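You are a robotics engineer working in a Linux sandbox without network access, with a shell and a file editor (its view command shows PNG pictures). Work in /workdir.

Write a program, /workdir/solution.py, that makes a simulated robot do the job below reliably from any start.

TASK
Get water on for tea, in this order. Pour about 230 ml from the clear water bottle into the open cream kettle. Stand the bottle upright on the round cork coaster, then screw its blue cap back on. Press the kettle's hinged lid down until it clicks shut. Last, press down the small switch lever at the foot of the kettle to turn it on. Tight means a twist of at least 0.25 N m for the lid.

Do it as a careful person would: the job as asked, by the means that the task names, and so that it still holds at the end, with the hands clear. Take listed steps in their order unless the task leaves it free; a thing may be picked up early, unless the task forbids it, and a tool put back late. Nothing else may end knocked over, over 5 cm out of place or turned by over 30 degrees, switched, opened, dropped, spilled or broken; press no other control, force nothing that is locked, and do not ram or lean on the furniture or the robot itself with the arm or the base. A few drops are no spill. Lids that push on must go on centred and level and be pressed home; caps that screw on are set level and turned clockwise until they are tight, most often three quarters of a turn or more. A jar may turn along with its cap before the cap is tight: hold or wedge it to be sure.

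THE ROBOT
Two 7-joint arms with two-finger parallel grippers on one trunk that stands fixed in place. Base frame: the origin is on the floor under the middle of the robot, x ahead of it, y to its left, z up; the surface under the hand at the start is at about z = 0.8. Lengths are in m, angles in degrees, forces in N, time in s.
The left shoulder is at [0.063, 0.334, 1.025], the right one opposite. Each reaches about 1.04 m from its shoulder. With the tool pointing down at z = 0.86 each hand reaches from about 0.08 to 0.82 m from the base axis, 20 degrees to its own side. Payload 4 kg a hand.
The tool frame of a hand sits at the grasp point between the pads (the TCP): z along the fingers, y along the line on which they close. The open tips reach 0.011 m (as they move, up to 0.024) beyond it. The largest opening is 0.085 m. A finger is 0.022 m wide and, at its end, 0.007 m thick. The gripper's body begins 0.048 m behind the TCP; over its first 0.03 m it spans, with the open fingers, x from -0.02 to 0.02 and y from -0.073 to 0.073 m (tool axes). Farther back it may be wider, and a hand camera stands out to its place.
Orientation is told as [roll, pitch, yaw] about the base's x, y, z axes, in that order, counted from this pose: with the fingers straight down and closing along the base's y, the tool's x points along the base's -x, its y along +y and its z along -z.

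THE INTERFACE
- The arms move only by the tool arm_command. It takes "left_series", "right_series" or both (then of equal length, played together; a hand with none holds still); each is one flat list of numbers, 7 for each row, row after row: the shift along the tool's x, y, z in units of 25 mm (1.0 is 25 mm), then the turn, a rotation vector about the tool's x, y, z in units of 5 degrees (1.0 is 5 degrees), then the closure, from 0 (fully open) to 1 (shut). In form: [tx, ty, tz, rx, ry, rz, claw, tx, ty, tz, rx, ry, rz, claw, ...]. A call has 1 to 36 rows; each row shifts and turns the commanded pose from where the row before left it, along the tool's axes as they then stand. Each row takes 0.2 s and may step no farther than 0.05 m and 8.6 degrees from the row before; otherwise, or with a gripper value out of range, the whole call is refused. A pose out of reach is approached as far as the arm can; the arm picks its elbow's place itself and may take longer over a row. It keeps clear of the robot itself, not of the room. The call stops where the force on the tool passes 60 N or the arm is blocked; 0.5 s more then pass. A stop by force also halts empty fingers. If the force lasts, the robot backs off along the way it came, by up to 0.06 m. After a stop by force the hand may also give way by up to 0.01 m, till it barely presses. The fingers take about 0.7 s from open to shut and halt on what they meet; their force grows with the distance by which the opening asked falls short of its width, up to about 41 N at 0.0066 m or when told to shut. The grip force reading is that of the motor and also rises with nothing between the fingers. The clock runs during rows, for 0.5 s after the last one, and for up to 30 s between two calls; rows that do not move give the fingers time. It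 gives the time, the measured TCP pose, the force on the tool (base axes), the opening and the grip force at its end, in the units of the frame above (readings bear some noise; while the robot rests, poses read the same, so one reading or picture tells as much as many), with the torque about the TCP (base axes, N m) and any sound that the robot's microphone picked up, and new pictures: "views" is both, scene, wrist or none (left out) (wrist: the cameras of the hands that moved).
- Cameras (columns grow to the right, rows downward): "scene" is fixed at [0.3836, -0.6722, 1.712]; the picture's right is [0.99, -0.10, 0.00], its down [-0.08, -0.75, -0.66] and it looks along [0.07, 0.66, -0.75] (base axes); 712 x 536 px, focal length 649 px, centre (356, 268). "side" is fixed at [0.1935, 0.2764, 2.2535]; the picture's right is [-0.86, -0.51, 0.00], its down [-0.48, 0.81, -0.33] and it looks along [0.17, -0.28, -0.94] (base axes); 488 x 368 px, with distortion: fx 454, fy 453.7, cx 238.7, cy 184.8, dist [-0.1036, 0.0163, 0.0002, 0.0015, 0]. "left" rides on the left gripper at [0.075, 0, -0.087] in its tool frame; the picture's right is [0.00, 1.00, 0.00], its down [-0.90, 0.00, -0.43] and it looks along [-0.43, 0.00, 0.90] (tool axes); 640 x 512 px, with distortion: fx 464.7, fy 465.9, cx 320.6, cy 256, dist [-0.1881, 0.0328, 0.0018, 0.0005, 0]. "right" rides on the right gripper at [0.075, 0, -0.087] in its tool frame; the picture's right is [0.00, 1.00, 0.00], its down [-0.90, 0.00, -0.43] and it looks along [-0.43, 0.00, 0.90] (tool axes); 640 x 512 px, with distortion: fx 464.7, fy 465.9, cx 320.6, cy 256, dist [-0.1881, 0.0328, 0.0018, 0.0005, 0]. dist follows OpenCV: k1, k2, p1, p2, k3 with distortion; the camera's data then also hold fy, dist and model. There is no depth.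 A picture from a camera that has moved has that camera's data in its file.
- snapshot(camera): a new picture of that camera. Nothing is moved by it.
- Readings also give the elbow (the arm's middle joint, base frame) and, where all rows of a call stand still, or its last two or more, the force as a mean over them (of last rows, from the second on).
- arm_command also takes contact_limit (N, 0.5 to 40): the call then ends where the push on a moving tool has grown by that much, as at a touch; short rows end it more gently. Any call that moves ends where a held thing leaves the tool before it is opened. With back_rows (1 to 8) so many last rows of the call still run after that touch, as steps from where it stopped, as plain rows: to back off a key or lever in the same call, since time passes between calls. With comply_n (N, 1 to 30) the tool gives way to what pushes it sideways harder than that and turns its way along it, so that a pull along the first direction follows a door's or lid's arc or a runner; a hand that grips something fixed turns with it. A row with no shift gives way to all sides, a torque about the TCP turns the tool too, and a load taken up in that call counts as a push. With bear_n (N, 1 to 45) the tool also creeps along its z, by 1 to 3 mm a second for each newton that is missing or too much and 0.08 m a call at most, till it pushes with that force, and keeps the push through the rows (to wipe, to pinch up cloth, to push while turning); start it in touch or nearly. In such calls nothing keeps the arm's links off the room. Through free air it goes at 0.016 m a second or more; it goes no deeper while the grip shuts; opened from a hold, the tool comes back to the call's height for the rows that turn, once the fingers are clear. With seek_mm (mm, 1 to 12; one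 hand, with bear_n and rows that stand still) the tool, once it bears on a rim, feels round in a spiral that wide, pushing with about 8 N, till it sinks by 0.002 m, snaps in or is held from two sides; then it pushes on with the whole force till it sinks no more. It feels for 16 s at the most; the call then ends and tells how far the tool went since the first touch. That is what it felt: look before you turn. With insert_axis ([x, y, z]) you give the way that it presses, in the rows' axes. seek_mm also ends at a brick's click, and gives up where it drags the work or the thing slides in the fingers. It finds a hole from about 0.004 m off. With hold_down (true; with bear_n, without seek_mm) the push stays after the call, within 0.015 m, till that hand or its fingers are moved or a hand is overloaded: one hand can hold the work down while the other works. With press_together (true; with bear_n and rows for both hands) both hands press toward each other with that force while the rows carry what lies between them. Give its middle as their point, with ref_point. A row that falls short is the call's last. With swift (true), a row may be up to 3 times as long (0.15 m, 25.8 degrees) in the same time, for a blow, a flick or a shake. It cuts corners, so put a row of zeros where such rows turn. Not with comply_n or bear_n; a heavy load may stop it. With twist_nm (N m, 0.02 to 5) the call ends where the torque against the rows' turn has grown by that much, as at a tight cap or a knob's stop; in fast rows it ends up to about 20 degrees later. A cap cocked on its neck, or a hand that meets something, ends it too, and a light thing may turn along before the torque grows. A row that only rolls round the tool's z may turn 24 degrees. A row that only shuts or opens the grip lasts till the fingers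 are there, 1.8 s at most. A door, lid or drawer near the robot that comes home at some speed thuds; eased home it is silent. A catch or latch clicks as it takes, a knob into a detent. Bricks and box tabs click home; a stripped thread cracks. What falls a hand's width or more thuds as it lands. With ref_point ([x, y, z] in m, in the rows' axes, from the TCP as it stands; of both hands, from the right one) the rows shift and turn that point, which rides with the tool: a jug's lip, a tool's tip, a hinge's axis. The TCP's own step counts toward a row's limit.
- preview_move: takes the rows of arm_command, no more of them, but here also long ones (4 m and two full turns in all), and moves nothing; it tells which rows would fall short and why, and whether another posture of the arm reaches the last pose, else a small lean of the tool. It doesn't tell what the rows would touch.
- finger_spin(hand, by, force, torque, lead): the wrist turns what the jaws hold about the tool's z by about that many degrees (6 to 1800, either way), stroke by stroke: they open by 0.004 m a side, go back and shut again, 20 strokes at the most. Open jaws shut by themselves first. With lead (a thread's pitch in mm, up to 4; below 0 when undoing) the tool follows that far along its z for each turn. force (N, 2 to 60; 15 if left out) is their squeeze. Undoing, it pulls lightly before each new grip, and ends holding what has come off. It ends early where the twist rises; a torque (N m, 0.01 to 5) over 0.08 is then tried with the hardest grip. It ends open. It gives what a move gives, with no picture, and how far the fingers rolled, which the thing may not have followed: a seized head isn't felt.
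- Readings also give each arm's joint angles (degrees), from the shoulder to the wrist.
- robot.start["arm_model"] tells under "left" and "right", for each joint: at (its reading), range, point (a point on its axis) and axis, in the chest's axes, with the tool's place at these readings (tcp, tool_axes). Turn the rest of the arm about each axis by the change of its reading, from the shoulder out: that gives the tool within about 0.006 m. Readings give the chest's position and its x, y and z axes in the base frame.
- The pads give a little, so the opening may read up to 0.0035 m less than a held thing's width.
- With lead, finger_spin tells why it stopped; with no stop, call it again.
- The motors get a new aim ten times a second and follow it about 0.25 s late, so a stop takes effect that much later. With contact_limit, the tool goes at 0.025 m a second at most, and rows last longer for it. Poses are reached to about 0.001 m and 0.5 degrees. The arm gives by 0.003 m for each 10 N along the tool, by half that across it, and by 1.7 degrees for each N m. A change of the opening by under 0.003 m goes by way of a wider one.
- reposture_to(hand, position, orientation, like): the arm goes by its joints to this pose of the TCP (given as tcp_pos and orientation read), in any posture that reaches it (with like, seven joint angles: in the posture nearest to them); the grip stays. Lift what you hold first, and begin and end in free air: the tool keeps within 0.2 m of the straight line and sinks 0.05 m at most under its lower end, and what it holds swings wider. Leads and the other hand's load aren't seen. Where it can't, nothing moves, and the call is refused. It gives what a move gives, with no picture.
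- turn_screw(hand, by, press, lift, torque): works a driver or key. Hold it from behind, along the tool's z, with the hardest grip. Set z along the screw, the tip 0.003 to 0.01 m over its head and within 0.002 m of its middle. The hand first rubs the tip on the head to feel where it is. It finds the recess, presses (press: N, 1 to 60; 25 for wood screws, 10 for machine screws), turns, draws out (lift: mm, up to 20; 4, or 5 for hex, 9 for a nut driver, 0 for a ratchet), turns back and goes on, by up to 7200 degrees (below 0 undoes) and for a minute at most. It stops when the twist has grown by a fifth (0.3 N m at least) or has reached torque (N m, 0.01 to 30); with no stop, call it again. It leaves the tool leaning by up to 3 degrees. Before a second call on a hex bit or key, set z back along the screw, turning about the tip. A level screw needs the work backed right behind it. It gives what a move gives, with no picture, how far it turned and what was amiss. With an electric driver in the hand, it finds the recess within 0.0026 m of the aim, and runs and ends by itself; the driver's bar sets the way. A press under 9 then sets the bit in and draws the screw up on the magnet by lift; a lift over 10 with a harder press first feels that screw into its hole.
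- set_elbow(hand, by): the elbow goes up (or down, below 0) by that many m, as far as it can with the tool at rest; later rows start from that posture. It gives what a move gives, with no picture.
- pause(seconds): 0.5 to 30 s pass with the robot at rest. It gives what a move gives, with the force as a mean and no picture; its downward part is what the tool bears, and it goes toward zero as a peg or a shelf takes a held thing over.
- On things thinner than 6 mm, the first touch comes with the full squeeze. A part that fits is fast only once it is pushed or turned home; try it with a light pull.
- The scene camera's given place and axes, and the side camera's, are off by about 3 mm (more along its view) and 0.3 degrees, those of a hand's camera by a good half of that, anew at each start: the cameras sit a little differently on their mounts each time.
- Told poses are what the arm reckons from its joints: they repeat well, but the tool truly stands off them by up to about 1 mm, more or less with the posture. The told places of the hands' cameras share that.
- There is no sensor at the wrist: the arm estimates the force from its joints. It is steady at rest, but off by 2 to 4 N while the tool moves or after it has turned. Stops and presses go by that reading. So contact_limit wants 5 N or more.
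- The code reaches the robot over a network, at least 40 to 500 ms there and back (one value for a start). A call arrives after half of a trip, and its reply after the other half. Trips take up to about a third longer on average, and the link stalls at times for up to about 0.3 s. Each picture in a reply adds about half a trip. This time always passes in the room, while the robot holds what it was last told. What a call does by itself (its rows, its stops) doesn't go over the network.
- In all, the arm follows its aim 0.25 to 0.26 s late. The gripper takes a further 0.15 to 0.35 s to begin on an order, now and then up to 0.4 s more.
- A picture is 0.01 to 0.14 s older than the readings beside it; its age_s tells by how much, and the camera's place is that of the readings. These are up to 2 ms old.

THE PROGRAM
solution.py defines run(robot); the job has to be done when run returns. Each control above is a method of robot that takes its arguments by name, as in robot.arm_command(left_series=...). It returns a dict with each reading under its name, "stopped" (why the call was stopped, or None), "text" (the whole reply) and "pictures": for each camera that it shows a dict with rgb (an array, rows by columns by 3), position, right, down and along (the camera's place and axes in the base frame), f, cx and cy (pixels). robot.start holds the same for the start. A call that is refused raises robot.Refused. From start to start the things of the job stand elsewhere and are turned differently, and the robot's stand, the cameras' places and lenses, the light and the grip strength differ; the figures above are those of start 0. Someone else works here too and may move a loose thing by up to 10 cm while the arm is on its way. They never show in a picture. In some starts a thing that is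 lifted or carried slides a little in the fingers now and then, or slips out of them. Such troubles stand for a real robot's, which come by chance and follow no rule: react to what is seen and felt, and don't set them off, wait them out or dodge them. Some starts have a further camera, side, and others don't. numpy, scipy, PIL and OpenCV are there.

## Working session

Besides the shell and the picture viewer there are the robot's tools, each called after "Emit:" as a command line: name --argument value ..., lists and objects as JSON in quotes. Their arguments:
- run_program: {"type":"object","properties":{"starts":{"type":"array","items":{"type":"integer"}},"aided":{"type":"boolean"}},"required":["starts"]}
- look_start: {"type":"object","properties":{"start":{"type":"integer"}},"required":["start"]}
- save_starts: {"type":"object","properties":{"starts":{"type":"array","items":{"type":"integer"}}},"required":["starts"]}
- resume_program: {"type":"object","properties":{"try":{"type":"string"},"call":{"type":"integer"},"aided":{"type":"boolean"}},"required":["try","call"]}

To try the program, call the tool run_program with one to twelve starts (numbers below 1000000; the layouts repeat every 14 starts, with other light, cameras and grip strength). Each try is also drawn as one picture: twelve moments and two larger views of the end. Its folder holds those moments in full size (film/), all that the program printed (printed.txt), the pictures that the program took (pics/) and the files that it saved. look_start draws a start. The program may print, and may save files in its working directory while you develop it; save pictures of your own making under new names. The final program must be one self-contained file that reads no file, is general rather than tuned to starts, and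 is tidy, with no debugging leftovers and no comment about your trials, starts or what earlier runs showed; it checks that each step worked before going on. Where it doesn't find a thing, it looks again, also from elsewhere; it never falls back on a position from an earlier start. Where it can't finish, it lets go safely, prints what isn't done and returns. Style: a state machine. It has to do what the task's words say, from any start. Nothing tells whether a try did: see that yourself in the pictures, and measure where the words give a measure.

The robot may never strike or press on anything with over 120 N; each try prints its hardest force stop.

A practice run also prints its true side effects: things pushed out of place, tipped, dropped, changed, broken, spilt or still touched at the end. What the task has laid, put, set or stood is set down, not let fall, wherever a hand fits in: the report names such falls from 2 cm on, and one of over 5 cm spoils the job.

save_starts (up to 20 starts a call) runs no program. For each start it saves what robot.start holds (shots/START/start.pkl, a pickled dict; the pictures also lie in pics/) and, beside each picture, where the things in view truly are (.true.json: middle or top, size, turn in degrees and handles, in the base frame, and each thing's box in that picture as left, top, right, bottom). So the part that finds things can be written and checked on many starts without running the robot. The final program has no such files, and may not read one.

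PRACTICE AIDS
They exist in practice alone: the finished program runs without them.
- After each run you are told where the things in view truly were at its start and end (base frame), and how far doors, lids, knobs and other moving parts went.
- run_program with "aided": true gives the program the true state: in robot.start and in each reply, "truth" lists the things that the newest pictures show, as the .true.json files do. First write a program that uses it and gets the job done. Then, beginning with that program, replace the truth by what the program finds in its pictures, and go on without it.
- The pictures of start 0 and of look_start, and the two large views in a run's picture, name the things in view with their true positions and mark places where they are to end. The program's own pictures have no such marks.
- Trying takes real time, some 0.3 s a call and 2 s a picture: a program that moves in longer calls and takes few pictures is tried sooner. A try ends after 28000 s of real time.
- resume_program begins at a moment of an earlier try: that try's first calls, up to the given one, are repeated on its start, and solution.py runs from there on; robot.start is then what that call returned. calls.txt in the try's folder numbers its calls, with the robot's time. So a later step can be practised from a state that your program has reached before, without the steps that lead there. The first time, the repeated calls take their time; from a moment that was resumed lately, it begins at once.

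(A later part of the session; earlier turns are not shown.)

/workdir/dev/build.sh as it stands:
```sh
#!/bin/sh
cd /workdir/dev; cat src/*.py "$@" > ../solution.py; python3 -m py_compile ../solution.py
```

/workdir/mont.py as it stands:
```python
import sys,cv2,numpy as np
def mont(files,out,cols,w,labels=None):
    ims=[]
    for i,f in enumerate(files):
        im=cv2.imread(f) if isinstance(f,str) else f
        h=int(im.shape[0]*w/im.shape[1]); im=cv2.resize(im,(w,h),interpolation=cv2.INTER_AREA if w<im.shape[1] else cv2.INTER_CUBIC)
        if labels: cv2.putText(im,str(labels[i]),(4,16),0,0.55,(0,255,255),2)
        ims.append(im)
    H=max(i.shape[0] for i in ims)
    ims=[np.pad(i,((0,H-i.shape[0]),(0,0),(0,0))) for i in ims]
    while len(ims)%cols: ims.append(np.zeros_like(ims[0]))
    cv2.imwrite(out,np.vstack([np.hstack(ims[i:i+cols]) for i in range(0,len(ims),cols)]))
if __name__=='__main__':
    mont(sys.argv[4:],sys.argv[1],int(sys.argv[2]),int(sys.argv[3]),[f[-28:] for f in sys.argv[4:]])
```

```bash
cd /workdir; cat dev/src/c_match.py dev/src/d_clutter.py; cat dev/dbg.py dev/att2.py dev/lg.sh dev/brief.sh
```

```text
# ---------------------------------------------------------------- finding things

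class Marks:
    """Probes on a thing, in its own frame: a channel is higher at each high point than at its low points.

    A probe counts only from the side that its normal faces; a zero normal faces all sides.
    """

    def __init__(self, channel, contrast, high, lows, normals=None):
        self.channel, self.contrast = channel, contrast
        self.points = np.array([high, *lows], np.float32)
        self.normals = np.zeros_like(high) if normals is None else normals

    def agreement(self, view, places, axes):
        """For each place of the thing: the summed agreement (-1 to 1 a probe), and the probes seen and facing."""
        points, normals = self.points @ axes.T, self.normals @ axes.T
        facing = (view.origin - places) @ normals.T >= (points[0] * normals).sum(axis=1)
        values = view.sample(getattr(view, self.channel), places[:, None, None] + points)
        step = np.clip((values[:, 0] - values[:, 1:].max(axis=1)) / self.contrast, -1, 1)
        seen = facing & np.isfinite(step)
        return np.array([np.where(seen, step, 0).sum(axis=1), seen.sum(axis=1), facing.sum(axis=1)])


def score(shape, views, places, axes=np.eye(3), doubt=0.0):
    """How well a shape (a list of Marks) fits each place, from -1 to 1; few views count for less by the doubt."""
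    places = np.atleast_2d(places)
    total, weight = np.zeros(len(places)), np.zeros(len(places))
    for view in views:
        pixels = view.project(places + axes @ shape[0].points[0].mean(axis=0))
        near = np.flatnonzero((np.abs(pixels - view.centre) < 1.3 * view.centre).all(axis=1))
        for chunk in np.array_split(near, len(near) // 4000 + 1) if len(near) else []:
            agreed, seen, facing = sum(marks.agreement(view, places[chunk], axes) for marks in shape)
            total[chunk] += agreed / np.maximum(facing, 1)
            weight[chunk] += seen / np.maximum(facing, 1)
    return total / np.maximum(weight + doubt, 0.7)


def grid(centre, reach, pitch):
    """Places on a grid round a centre, out to a reach along x, y and z."""
    lines = (pitch * np.arange(-round(r / pitch), round(r / pitch) + 1) for r in reach)
    return centre + np.stack(np.meshgrid(*lines), axis=-1).reshape(-1, 3)


def refine(thing, views, place, margin, free, axes):
    """Moves a thing along the free axes to its best fit, with probes ever closer to its edges."""
    finest = max(0.0004, 1.5 * min(np.linalg.norm(view.origin - place) / view.focal[0] for view in views))
    while True:
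        shape = thing(margin)
        for _ in range(4):
            places = grid(place, 0.75 * margin * free, margin / 4)
            place, before = places[score(shape, views, places, axes).argmax()], place
            if np.abs(place - before).max() < 0.6 * margin:
                break
        if margin <= finest:
            return place
        margin = max(margin / 2, finest)


def search(thing, views, centre, reach, margin, axes=np.eye(3)):
    """The place round a centre that fits a thing best, and its score."""
    shape, doubt = thing(margin), 0.15 * (len(views) - 1)
    places = grid(centre, reach, margin)
    scores = score(shape, views, places, axes, doubt)
    found, enough = [], 0.7 * scores.max()
    while len(found) < 3 and scores.max() >= enough:
        peak = places[scores.argmax()]
        scores[np.linalg.norm(places - peak, axis=1) < 4 * margin] = -1
        place = refine(thing, views, peak, margin, np.sign(reach), axes)
        found.append((place, score(shape, views, place, axes, doubt)[0]))
    return max(found, key=lambda entry: entry[1], default=(centre, 0.0))


def outline(channel, contrast, radius, bottom, top, margin, count=16):
    """The outline of an upright cylinder seen from above: its near bottom edge and its far top edge."""
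    out = np.tile(level(np.arange(count) * 360 / count), (2, 1))
    side = np.repeat([[1], [-1]], count, axis=0)
    edge = radius * out + np.where(side > 0, bottom, top) * UP
    return Marks(channel, contrast, edge - margin * out, [edge + margin * out], side * out)


def cap_shape(margin):
    return [outline("blue", 0.5, CAP_RADIUS, 0, CAP_HEIGHT, margin)]


def coaster_shape(margin):
    return [outline("cork", 0.5, COASTER_RADIUS, 0, COASTER_HEIGHT, margin, 24)]


def ring_shape(margin):
    """The blue ring on the bottle's neck, about its own middle: one line from afar, two edges from close by."""
    count = 12 if margin > 0.002 else 24
    out = np.tile(level(np.arange(count) * 360 / count), (2, 1))
    side = np.repeat([[1], [-1]], count, axis=0)
    away = out - side * UP
    outer, inner = RING_RADIUS * out - 0.002 * side * UP, 0.0133 * out + 0.002 * side * UP
    if margin > 0.002:
        return [Marks("blue", 0.25, (outer + inner) / 2, [outer + margin * away, inner - margin * away], side * out)]
    return [Marks("blue", 0.4, edge - step * away, [edge + step * away], side * out)
            for edge, step in ((outer, 0.7 * margin), (inner, -0.7 * margin))]


def kettle_foot(margin):
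    out = level(np.arange(0, 360, 15))
    edge = 0.08 * out + 0.036 * UP
    return [Marks("light", 1.0, edge - margin * out, [edge + margin * out], out)]


def kettle_rim(margin):
    out = level(np.r_[45:140:15, -45:-140:-15])
    edge = 0.0555 * out + KETTLE_HEIGHT * UP
    return [Marks("light", 0.7, edge + min(margin, 0.003) * out, [edge - margin * out])]


def open_lid():
    """The top of the dark lid as it stands open, against the wall."""
    out, raised = level(np.arange(-45, 46, 15)), turn([0, -1, 0], LID_OPEN)
    high, low = (LID_HINGE + ([0.064, 0, 0.003] + radius * out) @ raised.T for radius in (0.075, 0.05))
    return [Marks("light", 0.4, high, [low])]


def kettle_gauge(margin):
    out, across = level(78.3), level(168.3)
    middle = np.linspace(0.075 * out + 0.066 * UP, 0.065 * out + 0.153 * UP, 8)
    side = np.repeat([across, -across], 8, axis=0)
    edge = np.tile(middle, (2, 1)) + 0.0124 * side
    return [Marks("light", 0.4, edge + margin * side, [edge - margin * side], np.tile(out, (16, 1)))]


def water_shape(margin):
    out = level(np.arange(0, 360, 6))
    return [Marks("cool", 0.08, (0.0302 - margin) * out, [(0.0302 + margin) * out])]


def find(thing, views, centre, reach, margin, least, name, axes=np.eye(3)):
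    """The place round a centre that fits a thing best, if it fits well enough."""
    place, fit = search(thing, views, centre, reach, margin, axes)
    require(fit > least, f"{name} is not to be seen")
    return place


def find_bottle(views, centre, reach):
    least = 0.16 if len(views) > 2 else 0.3
    return find(ring_shape, views, centre + RING_HEIGHT * UP, reach, 0.003, least, "the bottle") - RING_HEIGHT * UP


def find_cap(views, centre, reach):
    return find(cap_shape, views, centre, reach, 0.004, 0.6, "the cap")


def find_coaster(views, centre, reach):
    return find(coaster_shape, views, centre, reach, 0.006, 0.4, "the coaster")


def find_kettle(views, centre, reach):
    """The kettle's place and heading, and whether its lid is open."""
    def body(margin):
        return kettle_foot(margin) + [outline("light", -0.7, 0.059, KETTLE_HEIGHT, KETTLE_HEIGHT, margin + 0.004)]

    def shut(margin):
        return kettle_foot(margin) + kettle_gauge(margin)

    def opened(margin):
        return shut(margin) + kettle_rim(margin)

    def gauge_fit(heading, margin=0.004):
        return score(kettle_gauge(margin), views, place, turn(UP, heading), 0.15 * len(views))[0]

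    place = find(body, views, centre, reach, 0.006, 0.35, "the kettle")
    heading = max(np.arange(-180, 180, 1.5), key=gauge_fit)
    require(gauge_fit(heading) > 0.25, "the kettle's water gauge is not to be seen")
    axes, in_the_level = turn(UP, heading), np.array([1, 1, 0])
    place = refine(opened, views, place, 0.004, in_the_level, axes)
    is_open = sum(score(shape, views, place, axes)[0] for shape in (open_lid(), kettle_rim(0.003))) > 0.72
    if not is_open:
        place = refine(shut, views, place, 0.004, in_the_level, axes)
    return place, max(heading + np.arange(-4, 4.1, 0.5), key=lambda other: gauge_fit(other, 0.002)), is_open


def is_capped(view, foot):
    """Whether the top of the bottle that stands there looks more like its cap than like its bare ring."""
    cap, ring = (search(thing, [view], foot + height * UP, (0.015, 0.015, 0), 0.003)[1]
                 for thing, height in ((cap_shape, CAP_SEAT_HEIGHT), (ring_shape, RING_HEIGHT)))
    return cap > max(ring, 0.4)


def is_lit(view, paddle):
    """Whether a blue lamp shines on the switch's paddle."""
    points = grid(paddle, (0.025, 0.025, 0), 0.001)[None]
    blue, light = (view.sample(channel, points) for channel in (view.blue, view.light))
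    return np.any((blue > np.nanmedian(blue) + 0.3) & (light > np.nanmedian(light) + 0.4))


# ---------------------------------------------------------------- mapping the clutter

FLAT_CAMERA = np.array([[230.0, 0, 175], [0, 230, 135], [0, 0, 1]])
FLAT_SIZE = (350, 270)


def stereo_points(view, others):
    """Points of the room at which other views match a view's texture, found by a sweep through depth."""
    rays = np.dstack([*np.meshgrid(*map(np.arange, FLAT_SIZE)), np.ones(FLAT_SIZE[::-1])])
    rays = rays @ np.linalg.inv(FLAT_CAMERA).T
    flat = [each.sample(each.soft, each.origin + rays @ each.axes.T) for each in (view, *others)]
    rays = rays @ view.axes.T

    def window(image):
        return cv2.boxFilter(image, -1, (5, 5))

    def moments(image):
        whole = window(np.isfinite(image).astype(np.float32)) > 0.99
        image = cv2.patchNaNs(image.copy(), 0)
        mean = window(image)
        return image, mean, whole / np.sqrt(np.abs(window(image * image) - mean * mean) + 3e-4)

    image, mean, gain = moments(flat[0])
    nearness = np.linspace(1 / 0.85, 1 / 0.2, 120)
    fits = np.empty((len(nearness), *image.shape), np.float32)
    for fit, inverse in zip(fits, nearness):
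        first = second = np.zeros_like(image)
        for other, picture in zip(others, flat[1:]):
            plane = other.axes.T @ (view.axes + inverse * np.outer(view.origin - other.origin, UP))
            warped = cv2.warpPerspective(picture, FLAT_CAMERA @ plane @ np.linalg.inv(FLAT_CAMERA), FLAT_SIZE,
                                         flags=cv2.INTER_LINEAR | cv2.WARP_INVERSE_MAP, borderValue=np.nan)
            image2, mean2, gain2 = moments(warped)
            match = (window(image * image2) - mean * mean2) * gain * gain2
            first, second = np.maximum(first, match), np.maximum(second, np.minimum(first, match))
        fit[:] = (first + second) / 2
    best, top = fits.argmax(axis=0), fits.max(axis=0)
    fits[np.abs(np.arange(len(nearness), dtype=np.int16)[:, None, None] - best.astype(np.int16)) <= 4] = 0
    sure = (top > 0.75) & (top > fits.max(axis=0) + 0.05)
    return view.origin + rays[sure] / nearness[best[sure], None]


def map_clutter(sweeps):
    """The points above the table on which at least three views agree; a sweep is one camera's row of views."""
    clouds = []
    for views in sweeps:
        for view in views:
            others = sorted(views, key=lambda other: np.linalg.norm(other.origin - view.origin))[1:4]
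            points = stereo_points(view, others)
            clouds.append(points[points[:, 2] > TABLE_Z + 0.025])
    points = np.vstack(clouds)
    votes = sum(cKDTree(cloud).query(points, distance_upper_bound=0.005)[0] < np.inf for cloud in clouds)
    cells = np.unique(np.round(points[votes >= 3] / 0.004), axis=0) * 0.004
    return cells[cKDTree(cells).query_ball_point(cells, 0.013, return_length=True) >= 16]


class Clutter:
    """What stands on the table, as columns under the mapped points, and the wall behind them."""

    def __init__(self, points):
        self.points = points
        self.wall_x = np.percentile(points[:, 0], 98) if len(points) else np.inf

    def remove(self, place, radius, height):
        inside = np.linalg.norm((self.points - place)[:, :2], axis=1) < radius
        self.points = self.points[~(inside & (self.points[:, 2] < place[2] + height))]
        self.__dict__.pop("columns", None)

    def add(self, points):
        self.points = np.vstack([self.points, points])
        self.__dict__.pop("columns", None)

    @cached_property
    def columns(self):
        layers = [self.points, [[0, 0, 0]]]
        for height in np.arange(TABLE_Z + 0.02, 1.2, 0.008):
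            feet = np.unique(self.points[self.points[:, 2] > height, :2], axis=0)
            layers.append(np.column_stack([feet, np.full(len(feet), height)]))
        return cKDTree(np.vstack(layers))

    def clearance(self, poses, spheres):
        """The least room that the spheres of a hand have on the way through these poses."""
        centres = np.array([place + spheres[:, :3] @ axes.T for place, axes in along(poses, 0.02, 10)])
        room = np.minimum(self.columns.query(centres, distance_upper_bound=0.1)[0], self.wall_x - centres[..., 0])
        return (room - spheres[:, 3]).min()


# ================= development log
import os,time,traceback,pickle
_L=open('log.txt','w')
def log(*a): print(*a,file=_L,flush=True)
np.set_printoptions(suppress=True,precision=4,linewidth=220)
class _Spy:
    def __init__(s,r): s.r=r; s.start=r.start; s.Refused=r.Refused; s.n=0; s.seen={}
    def __getattr__(s,name):
        f=getattr(s.r,name)
        def call(**kw):
            s.n+=1
            try: r=f(**kw)
            except s.Refused as e: log(s.n,name,'REFUSED',e); s.n-=1; raise
            if name=='snapshot':
                log(s.n,'snap',kw['camera'])
                for t in r.get('truth') or []:
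                    c=t.get('centre',t.get('top')); k=t['name']+str(np.round(t['size'][0],2) if t['name']=='lid' else '')
                    if c is None: continue
                    if k=='coaster': c=c[:2]
                    if k in s.seen and .002<np.abs(np.subtract(c,s.seen[k])).max() and (t['name'] in('water bottle','coaster','kettle','lid') or np.abs(np.subtract(c,s.seen[k])).max()<.12): log('      TRUTH',k,s.seen[k],'->',c,t.get('tilt',''))
                    s.seen[k]=c
                return r
            h=kw.get('hand') or ('left' if 'left_series' in kw else 'right')
            x=[l[:200] for l in r['text'].split('\n') if l and not l.startswith(('left_','right_','chest','clock','truth')) and 'joints allow' not in l]
            if name=='preview_move': log(s.n,'preview',h,x)
            else: log(s.n,name[:7],h[0],'t',r['clock'],r[h+'_tcp_pos'],'w',r[h+'_gripper_width'],'q',[round(q) for q in r[h+'_joint angles']],'F',r[h+'_contact_force'],{k:v for k,v in kw.items() if 'series' not in k and k not in('hand','position','orientation','like')} or '',x or '')
            return r
        return call
def _wrap(owner,name,show):
    f=getattr(owner,name) if owner else globals()[name]
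    def g(*a,**k):
        r=f(*a,**k); log('   ',name,show(a,r)); return r
    setattr(owner,name,g) if owner else globals().__setitem__(name,g)
_wrap(None,'search',lambda a,r:'%s %s fit %.2f d %s'%(a[0].__name__,r[0],r[1],((r[0]-a[2])*1000).round(1)))
_wrap(None,'find_kettle',lambda a,r:r)
_wrap(Hand,'wait',lambda a,r:'tilt %.2f'%np.degrees(np.arccos((a[0].axes@GRIP_FRAME)[2,2])))
_wrap(None,'is_lit',lambda a,r:r)
_wrap(None,'is_capped',lambda a,r:r)
_wrap(Job,'ranked',lambda a,r:[(k,round(a[0].clutter.clearance(a[1][k],a[2])*1000)) for k in r[:5]])
_wrap(Job,'carrying_way',lambda a,r:(r,round(a[0].right.arm.ease(a[0].right.joints,[a[0].right.pose,*a[1][r]]),2)))
_wrap(Hand,'set_out',lambda a,r:(r,round(a[0].arm.ease(a[0].joints,a[1]),2)))
_wrap(Job,'look_at_held_bottle',lambda a,r:a[0].ring_in_grip*1000)
_wrap(Job,'look_at_held_cap',lambda a,r:a[0].cap_in_hand)
for _s in State:
    def _mk(n,f):
        def g(self):
            log('==',n,'after call',self.robot.n,'cpu',round(time.process_time()),'lean',self.lean,'full',self.full_ml)
            pickle.dump({k:(v.points if k=='clutter' and v else None if k=='setbacks' else [x.value for x in v] if k=='done' else v) for k,v in self.__dict__.items() if k not in('robot','left','right')}|{'closures':(self.left.closure,self.right.closure)},open(f'job_{self.robot.n}_{n}.pkl','wb'))
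            try: return f(self)
            except Setback as e: log('!! SETBACK',n,e); raise
        return g
    setattr(Job,_s.value,_mk(_s.value,getattr(Job,_s.value)))
_run=run
def run(robot):
    try:
        if 'RESUME' in globals():
            spy=_Spy(robot); spy.start={**robot.pause(seconds=.5),'arm_model':ARM_MODEL}; spy.n=RESUME_N+1; job=Job(spy); d=pickle.loads(RESUME)
            job.left.closure,job.right.closure=d.pop('closures'); d['clutter']=d['clutter'] is not None and Clutter(d['clutter']) or None
            d.pop('setbacks',0); d['done']={State(x) for x in d['done']}; job.__dict__.update(d); job.run(State(RESUME_STATE))
        else: _run(_Spy(robot))
    except Exception: t=traceback.format_exc(); log(t); print(t[-300:])
ATTEMPTS = 2
#!/bin/sh
# lg.sh RUN [from-pattern]
sed -n "/${2:-== take_bottle}/,\$p" /workdir/runs/$1/log.txt | grep -v '^  File\|^    ~\|snap \|^    [a-z_ ,.]*[=(:]\|^  *[~^]\+$\|every row is in reach' | sed 's/np.float64//g; s/arm_com //; s/, / /g' | cut -c1-${3:-190}
#!/bin/sh
# brief.sh RUN... : states, setbacks, stops, truth jumps
for r in "$@"; do echo "#### $r"; grep -h '^!!\|REFUSED\|out of reach\|stopped\|Error\|heard' /workdir/runs/$r/log.txt | grep -v 'force on the tool changed by as much' | sed 's/ w 0.*\] *\[/ [/; s/arm_com //; s/, / /g' | cut -c1-230; done
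```

```bash
cd /workdir; dev/lg.sh 020_start30 "== pour" 200 | sed -n 1,60p; ls runs/020_start30
```

```text
== pour after call 39 cpu 42 lean 0.0 full 403.97582383789154
    ranked [(-25 24) (-35 27) (-15 16) (-5 8)]
40 r t 98.9 [0.6242 -0.047 1.1329] w 0.0597 q [52 40 0 61 -120 -86 80] F [-2.9 -1.1 -6.6]  
      TRUTH water bottle [0.554 0.101 1.101] -> [0.623 -0.047 1.105] 1
    search ring_shape [-0.0004  0.0024  0.065 ] fit 0.77 d [-0.4  2.4 -1. ]
    look_at_held_bottle [-0.35    2.3625 65.    ]
    search kettle_rim [ 0.552  -0.2066  0.8   ] fit 0.61 d [-0.7 -5.9  0. ]
42 r t 104.1 [0.5895 -0.1211 1.1015] w 0.0597 q [46 13 5 118 -79 -38 -20] F [-0.7 0.5 -7.1]  
43 r t 111.8 [0.5926 -0.1149 1.1014] w 0.0601 q [41 15 3 128 -47 -46 -67] F [-1.4 0.5 -4.9]  
44 r t 113.2 [0.5931 -0.1143 1.1019] w 0.0597 q [41 16 3 128 -45 -47 -71] F [-1.9 0.7 -3.5]  
45 pause REFUSED the controller broke the call off; the robot may have moved
45 pause r t 123.7 [0.593 -0.1142 1.1023] w 0.0597 q [41 16 3 128 -45 -47 -71] F [-2.2 0.8 -3.5] {'seconds': 0.5} 
== recover after call 45 cpu 44 lean 0.0 full 403.97582383789154
46 repostu l t 124.7 [0.4207 0.5402 1.2198] w 0.0851 q [-11 -20 12 110 13 40 -12] F [1.6 -0.2 1.3]  
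47 r t 130.4 [0.6248 -0.0467 1.1332] w 0.0597 q [53 40 2 61 -121 -85 80] F [-3.5 -3.8 -4.4]  
48 r t 131.2 [0.6251 -0.0469 1.1329] w 0.0597 q [53 40 2 61 -121 -85 80] F [-3.4 -3.6 -4.7]  
    ranked [(20 12) (10 12) (30 12) (0 12) (40 12)]
49 r t 137.6 [0.6701 0.1324 1.1299] w 0.0597 q [41 32 -8 77 -115 -29 107] F [-2.9 -1.9 -5.4]  
50 r t 141.2 [0.6693 0.1333 0.9609] w 0.0597 q [49 43 5 90 -65 -22 47] F [0.3 -0.3 -5.1]  
51 r t 145.2 [0.67 0.1337 0.9355] w 0.0597 q [47 46 2 91 -58 -25 40] F [-1.4 -0.4 1.4] {'contact_limit': 6} ["stopped in row 17 (right hand): the force on the tool changed by as much as was asked; the
52 r t 146.9 [0.6705 0.1335 0.9354] w 0.0597 q [47 46 2 91 -58 -25 40] F [-0.2 0.1 1.2] {'contact_limit': 6} ["stopped in row 5 (right hand): the force on the tool changed by as much as was asked; the
53 r t 148.1 [0.6699 0.1333 0.9355] w 0.0851 q [47 46 2 91 -58 -25 40] F [-0.6 0.1 0.1]  
54 r t 149.9 [0.6049 0.1089 0.9754] w 0.0851 q [51 36 2 103 -61 -28 41] F [-0.3 -1.6 -1.8]  
55 r t 153.1 [0.42 0.0732 1.2206] w 0.0851 q [64 3 -6 100 -118 -50 99] F [-0.6 -1.9 -2.6]  
56 repostu r t 159.8 [0.42 -0.3597 1.2199] w 0.0851 q [2 -27 7 113 -2 44 6] F [-0.8 0.7 -0.9]  
57 l t 160.6 [0.4204 0.5401 1.2197] w 0.0851 q [-11 -20 12 110 13 40 -12] F [1.9 -0.9 1.3]  
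58 r t 161.4 [0.4201 -0.3597 1.2199] w 0.0851 q [2 -27 7 113 -2 44 6] F [-0.9 0.4 -1.0]  
== survey after call 58 cpu 44 lean 0.0 full 403.97582383789154
59 r t 162.4 [0.3703 -0.3589 1.2268] w 0.0851 q [6 -35 11 115 -2 49 12] F [0.0 -1.3 -0.7]  
      TRUTH water bottle [0.623 -0.047 1.105] -> [0.67 0.133 0.906] 0
61 r t 164.1 [0.4331 -0.2533 1.2296] w 0.0851 q [5 -28 -4 118 -5 32 4] F [-1.9 -2.2 -2.8]  
63 r t 165.6 [0.3698 -0.1548 1.2277] w 0.0851 q [-1 -30 -23 111 -5 46 -9] F [-0.4 -0.5 -1.6]  
65 r t 167.2 [0.4314 -0.0483 1.2297] w 0.0851 q [-15 -20 -48 108 1 29 -19] F [0.1 -3.1 -2.4]  
67 r t 168.8 [0.3681 0.0493 1.2272] w 0.0851 q [-27 -20 -71 96 2 43 -27] F [-0.3 -2.1 -0.6]  
69 r t 172.0 [0.4216 -0.3606 1.2186] w 0.0851 q [2 -27 8 114 -2 43 8] F [-2.0 -0.5 -1.1]  
70 l t 173.6 [0.37 0.4385 1.2269] w 0.0851 q [16 -36 29 112 2 51 20] F [3.4 -1.5 2.0]  
72 l t 175.4 [0.4341 0.3336 1.2302] w 0.0851 q [17 -30 17 118 -3 34 14] F [1.5 -0.2 2.2]  
74 l t 177.1 [0.3685 0.2347 1.2272] w 0.0851 q [11 -33 -3 115 -3 47 2] F [1.8 -0.9 1.9]  
76 l t 178.6 [0.4325 0.1283 1.2292] w 0.0851 q [5 -22 -20 114 -2 29 -7] F [2.0 -0.9 1.0]  
78 l t 180.3 [0.3674 0.0321 1.2284] w 0.0851 q [-2 -21 -41 105 2 42 -20] F [1.4 -1.0 3.2]  
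80 l t 184.2 [0.4217 0.5392 1.2194] w 0.0851 q [-15 -19 10 110 10 40 -9] F [1.6 -1.2 0.9]  
    search body [ 0.5518 -0.2001  0.8   ] fit 0.68 d [ -58.2 -275.1    0. ]
    search coaster_shape [0.4097 0.2958 0.8   ] fit 0.68 d [-200.3  220.8    0. ]
    search ring_shape [0.667  0.1343 1.004 ] fit 0.39 d [57.  59.3  0. ]
    search cap_shape [0.533  0.2225 0.8   ] fit 0.82 d [-77.  147.5   0. ]
== take_bottle after call 80 cpu 81 lean 0.0 full 403.97582383789154
81 r t 214.9 [0.4214 -0.3602 1.2186] w 0.0851 q [2 -27 7 114 -2 43 7] F [-0.9 -2.4 -1.2]  
    ranked [(10 25) (5 28) (0 25) (-5 21) (-10 16)]
82 repostu r t 224.0 [0.4193 0.1121 1.2193] w 0.0851 q [67 14 -13 87 -115 -67 90] F [0.7 -1.7 -2.2]  
83 r t 226.4 [0.5386 0.1116 1.0102] w 0.0851 q [60 32 -2 102 -89 -43 57] F [0.3 -1.7 -1.9]  
    search ring_shape [0.6709 0.1343 1.001 ] fit 0.71 d [3.9 0.  0. ]
85 r t 228.4 [0.6122 0.1242 0.9699] w 0.0851 q [55 41 1 93 -84 -38 55] F [-2.4 -2.0 -3.2]  
    search ring_shape [0.6708 0.1342 1.001 ] fit 0.73 d [-0.1 -0.   0. ]
87 r t 229.9 [0.6532 0.1315 0.9451] w 0.0851 q [52 46 2 88 -82 -35 55] F [-2.2 -3.2 -0.4]  
    search ring_shape [0.6698 0.1343 1.001 ] fit 0.74 d [-1.   0.1  0. ]
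89 r t 231.1 [0.6692 0.1339 0.9348] w 0.0851 q [51 48 2 86 -81 -33 55] F [-1.4 -1.4 -1.6]  
90 r t 233.1 [0.6692 0.1336 0.9352] w 0.0607 q [51 48 2 86 -80 -33 54] F [-0.9 -1.0 -1.8]  
91 r t 234.3 [0.667 0.1341 0.9492] w 0.0607 q [51 46 2 86 -83 -33 58] F [-1.6 -1.7 -5.6]  
92 pause r t 235.9 [0.6672 0.1343 0.9497] w 0.0607 q [51 46 2 85 -84 -33 59] F [-2.0 -1.2 -5.4] {'seconds': 1} 
    wait tilt 0.11
calls.txt
film
film.png
job_0_start.pkl
job_104_stand_bottle.pkl
job_106_recover.pkl
job_119_survey.pkl
job_141_take_bottle.pkl
job_156_stand_bottle.pkl
job_173_take_cap.pkl
job_190_set_cap.pkl
job_207_screw_cap.pkl
job_217_shut_lid.pkl
job_236_switch_on.pkl
job_24_take_bottle.pkl
job_2_survey.pkl
job_39_pour.pkl
job_45_recover.pkl
job_58_survey.pkl
job_80_take_bottle.pkl
job_95_pour.pkl
log.txt
pics
printed.txt
solution.py
```

```bash
cd /workdir; dev/lg.sh 020_start34 "== take_bottle" 220 | sed -n 1,50p; echo ------; dev/lg.sh 020_start35 "== take_bottle" 220 | sed -n 14,45p
```

```text
== take_bottle after call 24 cpu 42 lean None full None
25 r t 71.1 [0.4212 -0.3594 1.2202] w 0.0851 q [2 -27 7 113 -2 44 7] F [-1.1 1.8 -3.0]  
    ranked [(10 16) (5 20) (15 12) (0 24) (-5 25)]
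26 repostu r t 78.7 [0.4201 0.0958 1.2197] w 0.0851 q [64 12 -15 90 -115 -66 90] F [-1.8 2.5 -0.6]  
27 r t 81.5 [0.6095 0.0957 1.0096] w 0.0851 q [53 35 0 97 -85 -37 60] F [-1.5 1.7 -0.3]  
    search ring_shape [0.7396 0.1144 1.001 ] fit 0.72 d [ 1.7 -3.7  0. ]
29 r t 83.7 [0.68 0.104 0.9699] w 0.0851 q [48 43 1 87 -84 -31 61] F [-1.4 1.9 -0.7]  
    search ring_shape [0.7388 0.114  1.001 ] fit 0.66 d [-0.7 -0.4  0. ]
31 r t 85.5 [0.7219 0.1102 0.9447] w 0.0851 q [46 49 2 81 -83 -29 61] F [-1.3 2.8 -1.6]  
    search ring_shape [0.7389 0.1147 1.001 ] fit 0.79 d [0.1 0.6 0. ]
33 r t 86.9 [0.7384 0.1151 0.9354] w 0.0851 q [45 52 2 77 -83 -28 62] F [-0.9 0.4 -0.1]  
34 r t 88.9 [0.7382 0.1154 0.9358] w 0.0612 q [45 51 2 78 -82 -28 62] F [-1.8 1.7 2.0]  
    search water_shape [0.7396 0.1144 0.9416] fit 0.62 d [ 0.   0.  41.6]
    search water_shape [0.7388 0.114  0.9425] fit 0.64 d [ 0.   0.  42.5]
35 r t 90.4 [0.7373 0.1137 0.9524] w 0.0581 q [44 50 1 77 -86 -28 66] F [-0.5 2.1 0.1]  
36 pause r t 92.1 [0.7372 0.1138 0.9527] w 0.0566 q [44 50 1 77 -86 -28 67] F [-0.2 1.5 3.3] {'seconds': 1} 
    wait tilt 0.05
      TRUTH water bottle [0.741 0.116 0.906] -> [0.738 0.114 0.906] 0
    search ring_shape [ 0.0009 -0.0006  0.0453] fit 0.55 d [  0.9  -0.6 -20.7]
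    look_at_held_bottle [ 0.8625 -0.5625 45.2625]
38 r t 93.8 [0.7339 0.1129 0.992] w 0.0312 q [44 46 0 77 -91 -29 73] F [-1.2 1.8 2.1]  ['stopped in row 4 (right hand): the held thing left the tool; the commanded pose is now the measured one']
!! SETBACK take_bottle the right hand was stopped: stopped in row 4 (right hand): the held thing left the tool; the commanded pose is now the measured one
== recover after call 38 cpu 43 lean 0.0 full 406.7707523109922
39 repostu l t 94.8 [0.4203 0.5402 1.2196] w 0.0851 q [-11 -20 12 110 12 40 -11] F [4.5 1.0 0.3]  
40 r t 96.6 [0.7341 0.1135 0.9924] w 0.0308 q [44 46 0 77 -91 -29 73] F [-0.4 -0.3 -0.3] {'contact_limit': 6} ["stopped in row 5 (right hand): the force on the tool changed by as much as was asked; the commanded pose now
41 r t 98.3 [0.7333 0.1143 0.9917] w 0.0851 q [44 46 -1 76 -92 -29 75] F [0.6 -0.3 0.9]  
42 r t 100.2 [0.6649 0.1013 1.0316] w 0.0851 q [47 37 -2 87 -92 -33 72] F [0.0 -0.4 -1.0]  
43 r t 103.7 [0.4205 0.1008 1.2195] w 0.0851 q [63 13 -17 89 -114 -66 90] F [1.0 -1.1 -0.8]  
44 repostu r t 110.4 [0.4198 -0.36 1.2197] w 0.0851 q [3 -27 8 114 -1 44 6] F [1.5 1.5 0.2]  
45 l t 111.3 [0.4202 0.5399 1.22] w 0.0851 q [-12 -20 11 110 13 40 -12] F [4.3 1.1 0.7]  
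46 r t 112.2 [0.4201 -0.36 1.2196] w 0.0851 q [3 -27 8 114 -1 44 6] F [1.2 1.3 0.2]  
== survey after call 46 cpu 43 lean 0.0 full 406.7707523109922
47 r t 113.3 [0.3698 -0.3583 1.227] w 0.0851 q [7 -35 12 115 -2 49 12] F [-0.3 0.2 -0.6]  
49 r t 115.1 [0.4342 -0.2538 1.2294] w 0.0851 q [4 -28 -5 118 -4 32 3] F [-0.6 -1.1 -0.7]  
51 r t 116.9 [0.3696 -0.1546 1.2274] w 0.0851 q [-1 -30 -23 111 -4 46 -9] F [0.4 0.3 0.0]  
53 r t 118.8 [0.4318 -0.0489 1.2311] w 0.0851 q [-15 -20 -47 108 2 29 -19] F [1.3 -0.2 -1.3]  
55 r t 120.6 [0.3681 0.0488 1.226] w 0.0851 q [-27 -20 -72 96 3 43 -28] F [0.3 -1.3 0.3]  
57 r t 124.0 [0.4214 -0.3596 1.2173] w 0.0851 q [3 -27 8 113 -2 44 7] F [0.5 0.4 -1.0]  
58 l t 126.0 [0.3701 0.4379 1.2259] w 0.0851 q [16 -36 30 112 1 51 21] F [5.1 3.0 -0.6]  
60 l t 127.8 [0.4335 0.3342 1.2311] w 0.0851 q [17 -30 17 118 -3 34 14] F [5.1 2.8 2.0]  
62 l t 129.6 [0.3693 0.2358 1.2268] w 0.0851 q [11 -33 -3 115 -4 46 2] F [5.3 2.6 1.5]  
64 l t 131.4 [0.4319 0.128 1.23] w 0.0851 q [5 -22 -20 114 -2 29 -7] F [4.9 1.9 0.3]  
66 l t 133.2 [0.3682 0.0309 1.2278] w 0.0851 q [-3 -21 -42 105 2 42 -20] F [5.4 1.8 0.7]  
68 l t 137.2 [0.4214 0.5406 1.2184] w 0.0851 q [-15 -19 10 110 9 40 -8] F [4.2 1.4 1.0]  
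    search body [ 0.602  -0.2004  0.8   ] fit 0.73 d [  -8.  -275.4    0. ]
    search coaster_shape [0.4438 0.3063 0.8   ] fit 0.74 d [-166.2  231.3    0. ]
    search ring_shape [0.7349 0.1159 1.004 ] fit 0.31 d [124.9  40.9   0. ]
    search cap_shape [0.583 0.222 0.8  ] fit 0.85 d [-27. 147.   0.]
== take_bottle after call 68 cpu 80 lean 0.0 full 406.7707523109922
69 r t 168.1 [0.4213 -0.3593 1.2176] w 0.0851 q [2 -27 7 113 -2 44 7] F [-0.5 -0.9 0.2]  
------
    search water_shape [ 0.6932 -0.0094  0.9414] fit 0.58 d [ 0.   0.  41.4]
35 r t 88.2 [0.6909 -0.0086 0.9487] w 0.0588 q [25 41 -18 103 -55 -38 45] F [-0.2 -2.0 -3.8]  
36 pause r t 89.8 [0.6904 -0.0087 0.9482] w 0.0588 q [25 41 -18 103 -55 -38 44] F [-0.3 -1.6 -3.2] {'seconds': 1} 
    wait tilt 0.15
      TRUTH water bottle [0.697 -0.008 0.906] -> [0.694 -0.007 0.919] 1
    search ring_shape [0.007  0.0026 0.0584] fit 0.82 d [ 7.   2.6 -7.6]
    look_at_held_bottle [ 6.9875  2.55   58.425 ]
38 r t 93.5 [0.5761 -0.0296 1.1305] w 0.0588 q [28 12 -20 107 -97 -34 82] F [-0.4 -2.9 -3.3]  
      TRUTH water bottle [0.694 -0.007 0.919] -> [0.58 -0.029 1.1] 1
    search ring_shape [0.0076 0.0025 0.0577] fit 0.82 d [ 7.6  2.5 -8.3]
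    look_at_held_bottle [ 7.5875  2.5375 57.725 ]
== pour after call 39 cpu 44 lean 0.0 full 405.5462200112114
    ranked [(-25 49) (-35 43) (-15 50) (-5 54)]
40 r t 97.2 [0.6182 -0.0926 1.1403] w 0.0588 q [42 36 -13 68 -113 -88 76] F [0.0 -1.0 -5.6]  
      TRUTH water bottle [0.58 -0.029 1.1] -> [0.621 -0.096 1.11] 1
    search ring_shape [0.0072 0.0019 0.0582] fit 0.76 d [ 7.2  1.9 -7.8]
    look_at_held_bottle [ 7.15   1.875 58.15 ]
    search kettle_rim [ 0.5519 -0.2528  0.8   ] fit 0.61 d [ 2.6 -1.8  0. ]
42 r t 102.4 [0.5795 -0.1743 1.1053] w 0.0588 q [27 8 -10 123 -74 -38 -21] F [-1.2 -2.1 -4.3]  
43 r t 110.2 [0.5819 -0.1682 1.1052] w 0.0588 q [21 11 -13 132 -42 -46 -67] F [-1.5 -5.5 -3.8]  
44 r t 111.9 [0.5821 -0.1688 1.1062] w 0.0588 q [20 12 -13 134 -39 -48 -73] F [-2.8 -4.6 -5.1]  
45 pause REFUSED the controller broke the call off; the robot may have moved
45 pause r t 122.4 [0.582 -0.1689 1.1063] w 0.0588 q [20 12 -13 134 -39 -48 -73] F [-3.6 -4.1 -3.7] {'seconds': 0.5} 
== recover after call 45 cpu 45 lean 0.0 full 405.5462200112114
46 repostu l t 123.4 [0.4196 0.54 1.2202] w 0.0851 q [-11 -20 12 110 13 40 -12] F [-0.7 3.2 -2.2]  
47 r t 129.3 [0.6185 -0.0941 1.1399] w 0.0588 q [42 35 -13 70 -112 -88 75] F [0.2 -1.6 -2.5]  
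48 r t 130.1 [0.6183 -0.0939 1.1402] w 0.0588 q [42 35 -13 70 -112 -88 75] F [0.5 -0.4 -1.2]  
    ranked [(10 15) (0 16) (20 10) (-10 17) (-20 17)]
49 r t 135.9 [0.6866 -0.0098 1.1295] w 0.0588 q [26 24 -16 90 -102 -31 94] F [-0.3 -1.5 -2.4]  
50 r t 139.5 [0.6864 -0.0096 0.9678] w 0.0588 q [29 38 -12 103 -59 -34 46] F [-2.0 -1.7 -1.0]  
51 r t 144.2 [0.6871 -0.0094 0.9363] w 0.0588 q [28 41 -13 104 -53 -37 40] F [-1.0 -0.3 0.2] {'contact_limit': 6} ["stopped in row 20 (right hand): the force on the tool changed by as much as was asked; the commanded pos
52 r t 145.7 [0.6867 -0.0098 0.9362] w 0.0588 q [28 41 -13 104 -52 -37 39] F [0.9 0.1 0.6] {'contact_limit': 6} ["stopped in row 4 (right hand): the force on the tool changed by as much as was asked; the commanded pose n
```

```bash
cd /workdir; dev/lg.sh 020_start35 "== take_bottle after call 80" 250 | sed -n 8,45p; cat runs/020_start35/printed.txt | head; grep -n "left the tool" runs/*/log.txt | cut -c1-220
```

```text
    search ring_shape [ 0.6869 -0.0096  1.001 ] fit 0.76 d [2.3 0.9 0. ]
87 r t 229.6 [0.6704 -0.014 0.9451] w 0.0851 q [14 42 -31 108 -47 -43 45] F [0.4 -1.1 0.8]  
    search ring_shape [ 0.687  -0.0101  1.001 ] fit 0.78 d [ 0.1 -0.6  0. ]
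89 r t 230.9 [0.6861 -0.0111 0.9345] w 0.0851 q [14 44 -30 106 -46 -42 47] F [3.6 -0.1 -0.7]  
90 r t 232.8 [0.6867 -0.0109 0.9352] w 0.0599 q [14 44 -30 106 -46 -41 47] F [2.7 -0.3 0.5]  
91 r t 234.2 [0.6844 -0.0116 0.95] w 0.0599 q [14 42 -30 105 -48 -39 48] F [-0.2 0.2 -2.8]  
92 pause r t 235.9 [0.6844 -0.0115 0.9497] w 0.0599 q [14 42 -30 105 -48 -39 48] F [1.9 0.8 -3.8] {'seconds': 1} 
    wait tilt 0.32
      TRUTH water bottle [0.69 -0.009 0.906] -> [0.688 -0.009 0.921] 1
    search ring_shape [0.0062 0.0012 0.0595] fit 0.85 d [ 6.2  1.2 -6.5]
    look_at_held_bottle [ 6.15    1.225  59.5375]
94 r t 238.2 [0.6759 -0.012 1.056] w 0.0 q [16 29 -26 101 -71 -29 67] F [1.8 1.7 0.9]  ['stopped in row 7 (right hand): the held thing left the tool; the commanded pose is now the measured one']
!! SETBACK take_bottle the right hand was stopped: stopped in row 7 (right hand): the held thing left the tool; the commanded pose is now the measured one
== recover after call 94 cpu 86 lean 0.0 full 405.5462200112114
95 repostu l t 239.2 [0.4198 0.5402 1.2199] w 0.0851 q [-11 -20 12 110 12 40 -11] F [-0.8 2.0 -3.4]  
96 r t 242.7 [0.4201 -0.0124 1.2168] w 0.0 q [24 -6 -39 108 -123 -46 101] F [3.4 -0.1 -0.2]  
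97 repostu r t 249.6 [0.4201 -0.3597 1.2203] w 0.0 q [3 -27 7 114 -1 43 6] F [2.4 0.3 0.0]  
98 l t 250.5 [0.4199 0.5402 1.22] w 0.0851 q [-11 -20 12 110 12 40 -11] F [-1.2 4.1 -3.6]  
99 r t 252.3 [0.4203 -0.3598 1.2205] w 0.0851 q [3 -27 8 114 -1 43 6] F [2.5 1.3 0.1]  
== survey after call 99 cpu 86 lean 0.0 full 405.5462200112114
100 r t 253.4 [0.3701 -0.3587 1.2264] w 0.0851 q [7 -35 12 115 -2 49 12] F [2.3 -0.1 -0.3]  
      TRUTH water bottle [0.688 -0.009 0.921] -> [0.684 0.003 0.906] 0
102 r t 255.0 [0.4341 -0.2541 1.2307] w 0.0851 q [5 -28 -4 118 -5 32 3] F [3.4 0.6 -0.4]  
104 r t 256.7 [0.3683 -0.1552 1.2264] w 0.0851 q [-1 -30 -24 112 -4 45 -9] F [2.1 -1.1 -0.3]  
106 r t 258.4 [0.4318 -0.0467 1.23] w 0.0851 q [-16 -20 -48 108 2 30 -19] F [4.7 2.0 1.0]  
108 r t 260.0 [0.3689 0.0472 1.2275] w 0.0851 q [-26 -20 -70 96 3 43 -27] F [3.1 0.7 -1.7]  
110 r t 263.3 [0.4213 -0.3593 1.2172] w 0.0851 q [3 -27 8 114 -3 43 8] F [4.8 1.4 0.0]  
111 l t 264.9 [0.3703 0.4378 1.2262] w 0.0851 q [16 -36 29 113 2 50 20] F [-1.9 4.1 -4.6]  
113 l t 266.7 [0.4346 0.3346 1.2305] w 0.0851 q [18 -30 18 118 -3 34 14] F [-0.1 4.4 -2.9]  
115 l t 268.3 [0.3686 0.2348 1.2276] w 0.0851 q [10 -33 -4 115 -3 47 1] F [-0.3 5.3 -3.4]  
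117 l t 269.9 [0.4323 0.1268 1.2301] w 0.0851 q [5 -22 -21 114 -2 29 -7] F [0.0 5.2 -3.5]  
119 l t 271.6 [0.3678 0.0328 1.2268] w 0.0851 q [-2 -21 -42 105 1 42 -19] F [-0.8 5.0 -1.0]  
121 l t 275.6 [0.4209 0.5402 1.2176] w 0.0851 q [-15 -19 10 110 9 40 -8] F [0.0 5.3 -2.7]  
    search body [ 0.5488 -0.2495  0.8   ] fit 0.69 d [ -61.2 -324.5    0. ]
    search coaster_shape [0.466  0.3222 0.8   ] fit 0.73 d [-144.   247.2    0. ]
    search ring_shape [0.6779 0.0067 1.004 ] fit 0.28 d [ 67.9 -68.2   0. ]
    search cap_shape [0.5315 0.1719 0.8   ] fit 0.84 d [-78.5  96.9   0. ]
== take_bottle after call 121 cpu 106 lean 0.0 full 405.5462200112114
pour: the controller broke the call off; the robot may have moved
take_bottle: the right hand was stopped: stopped in row 7 (right hand): the held thing left the tool; the commanded pose is now the measured one
runs/015_start0/log.txt:57:38 arm_com r t 82.1 [0.7082, -0.0353, 1.01] w 0.026 q [-133, -35, -150, 101, 13, -12, -30] F [1.4, 4.3, 3.7]  ['stopped in row 4 (right hand): the held thing left the tool; the commanded pose i
runs/015_start0/log.txt:58:!! SETBACK recover the right hand was stopped: stopped in row 4 (right hand): the held thing left the tool; the commanded pose is now the measured one
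runs/020_start34/log.txt:57:38 arm_com r t 93.8 [0.7339, 0.1129, 0.992] w 0.0312 q [44, 46, 0, 77, -91, -29, 73] F [-1.2, 1.8, 2.1]  ['stopped in row 4 (right hand): the held thing left the tool; the commanded pose is no
runs/020_start34/log.txt:58:!! SETBACK take_bottle the right hand was stopped: stopped in row 4 (right hand): the held thing left the tool; the commanded pose is now the measured one
runs/020_start35/log.txt:144:94 arm_com r t 238.2 [0.6759, -0.012, 1.056] w 0.0 q [16, 29, -26, 101, -71, -29, 67] F [1.8, 1.7, 0.9]  ['stopped in row 7 (right hand): the held thing left the tool; the commanded pose is n
runs/020_start35/log.txt:145:!! SETBACK take_bottle the right hand was stopped: stopped in row 7 (right hand): the held thing left the tool; the commanded pose is now the measured one
```

```bash
cd /workdir; dev/lg.sh 020_start30 "== stand_bottle after call 104" 220 | sed -n 1,12p; cat dev/data.py; cat dev/res.py
```

```text
== stand_bottle after call 104 cpu 84 lean -0.847602636069009 full 403.97582383789154
105 l t 285.0 [0.2423 0.495 1.1128] w 0.0851 q [46 -78 61 110 10 79 59] F [2.5 -1.4 1.9]  
    search coaster_shape [0.4109 0.2943 0.8   ] fit 0.99 d [ 1.2 -1.5  0. ]
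    ranked []
!! SETBACK stand_bottle there is no room for the bottle
== recover after call 106 cpu 84 lean -0.847602636069009 full 403.97582383789154
107 l t 287.0 [0.2422 0.4934 1.2205] w 0.0851 q [48 -68 53 97 1 86 54] F [2.6 -0.1 0.9]  
108 repostu l t 291.1 [0.4203 0.5402 1.2197] w 0.0851 q [-11 -20 12 110 13 40 -12] F [1.5 -1.6 2.2]  
109 r t 291.9 [0.6222 -0.044 1.1328] w 0.0607 q [53 40 3 61 -122 -85 80] F [-2.5 -4.0 -2.9]  
    ranked [(10 17) (0 18) (-10 17) (40 15) (20 2)]
110 r t 297.6 [0.6664 0.1332 1.129] w 0.0607 q [47 35 -6 70 -117 -43 103] F [-1.2 -2.1 -3.8]  
111 r t 301.1 [0.6655 0.1352 0.9612] w 0.0607 q [56 46 10 84 -92 -29 64] F [0.7 -1.1 -4.3]  
import sys,glob,json,pickle,os,time,warnings
warnings.filterwarnings('ignore')
sys.path.insert(0,'/workdir')
for f in sorted(glob.glob('/workdir/dev/src/*.py')): exec(compile(open(f).read(),f,'exec'))
from mont import mont
np.set_printoptions(suppress=True,precision=4,linewidth=200)
def pic(fn):
    fn=fn.replace('.png',''); d=json.load(open(fn+'.json')); d['rgb']=cv2.imread(fn+'.png')[:,:,::-1].copy(); return d
def survey(s):
    d=f'/workdir/runs/{"010" if s in (1,6) else "011"}_start{s}'
    f=sorted(x for x in glob.glob(d+'/pics/*.png') if x.endswith(('left.png','right.png')) and '/000_' not in x)
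    return [View(pic(x),.085) for x in f]
def truth(s):
    th={}
    for f in glob.glob(f'/workdir/shots/{s}/pics/*.true.json'):
        for t in json.load(open(f))['things']: th[t['name']]=t
    k=np.array(th['kettle']['centre'][:2])+[0,.034]; off=np.round((k-[.55,-.25])/.05)*.05
    return dict(bottle=np.array(th['water bottle']['centre'][:2]),coaster=np.array(th['coaster'].get('top',th['coaster'].get('centre'))[:2]),kettle=k,cap=off+[.53,.17],off=off)
def show(fn,im): cv2.imwrite('/workdir/v/'+fn,np.clip(im,0,255).astype('u1')[...,::-1] if im.ndim==3 else np.clip(im,0,255).astype('u1'))
def toolpose(v):
    """tool pose from a view, by the nominal mount"""
    c2t=(np.array([[0,1,0],[-1,0,0],[0,0,1]])@turn([0,1,0],CAMERA_PITCH)).T
    R=v.axes@c2t.T; return v.origin-R@CAMERA_MOUNT,R
import re
def snaps(run):
    """(state, side, file, opening, following log lines) for each snapshot of a run"""
    d='/workdir/runs/'+run; out=[]; st=None; w={'l':.085,'r':.085}; pos={}
    files={s:[f for f in sorted(glob.glob(d+f'/pics/*_{s}.png')) if '/000_' not in f] for s in('left','right','scene','side')}
    L=open(d+'/log.txt').read().split('\n'); tr={}
    for i,l in enumerate(L):
        if l.startswith('=='): st=l.split()[1]
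        m=re.match(r'\d+ \w+ ([lr]) t [\d.]+ (\[.*?\]) w ([\d.]+)',l)
        if m: w[m[1]]=float(m[3]); pos[m[1]]=np.array(eval(m[2]))
        m=re.match(r'\d+ snap (\w+)',l)
        if m:
            j=i+1
            while j<len(L) and L[j].startswith('  '): j+=1
            for x in L[i+1:j]:
                t=re.match(r' +TRUTH (.*?) \[.*-> (\[.*?\])',x)
                if t: tr[t[1]]=np.array(eval(t[2]))
            out.append(dict(state=st,side=m[1],file=files[m[1]].pop(0),w=w.get(m[1][0],.085),pos=pos.get(m[1][0]),after='\n'.join(L[i+1:j]),truth=dict(tr),n=int(l.split()[0])))
    return out
def runs(*pre): return [os.path.basename(d) for p in pre for d in sorted(glob.glob(f'/workdir/runs/{p}*'))]
import sys,glob,subprocess,re,pickle
AM=pickle.load(open('/workdir/shots/0/start.pkl','rb'))['arm_model']
run,state=sys.argv[1:3]; k=int(sys.argv[3]) if len(sys.argv)>3 else 0
f=sorted(glob.glob(f'/workdir/runs/{run}/job_*_{state}.pkl'),key=lambda x:int(re.search(r'job_(\d+)',x)[1]))[k]; n=int(re.search(r'job_(\d+)',f)[1])
open('/workdir/dev/_res.py','w').write(f'\nRESUME={open(f,"rb").read()!r}\nARM_MODEL={AM!r}\nRESUME_N={n}\nRESUME_STATE={state!r}\n')
subprocess.run(['/workdir/dev/build.sh','dbg.py','_res.py',*sys.argv[4:]]); print('resume',run,'call',n)
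```

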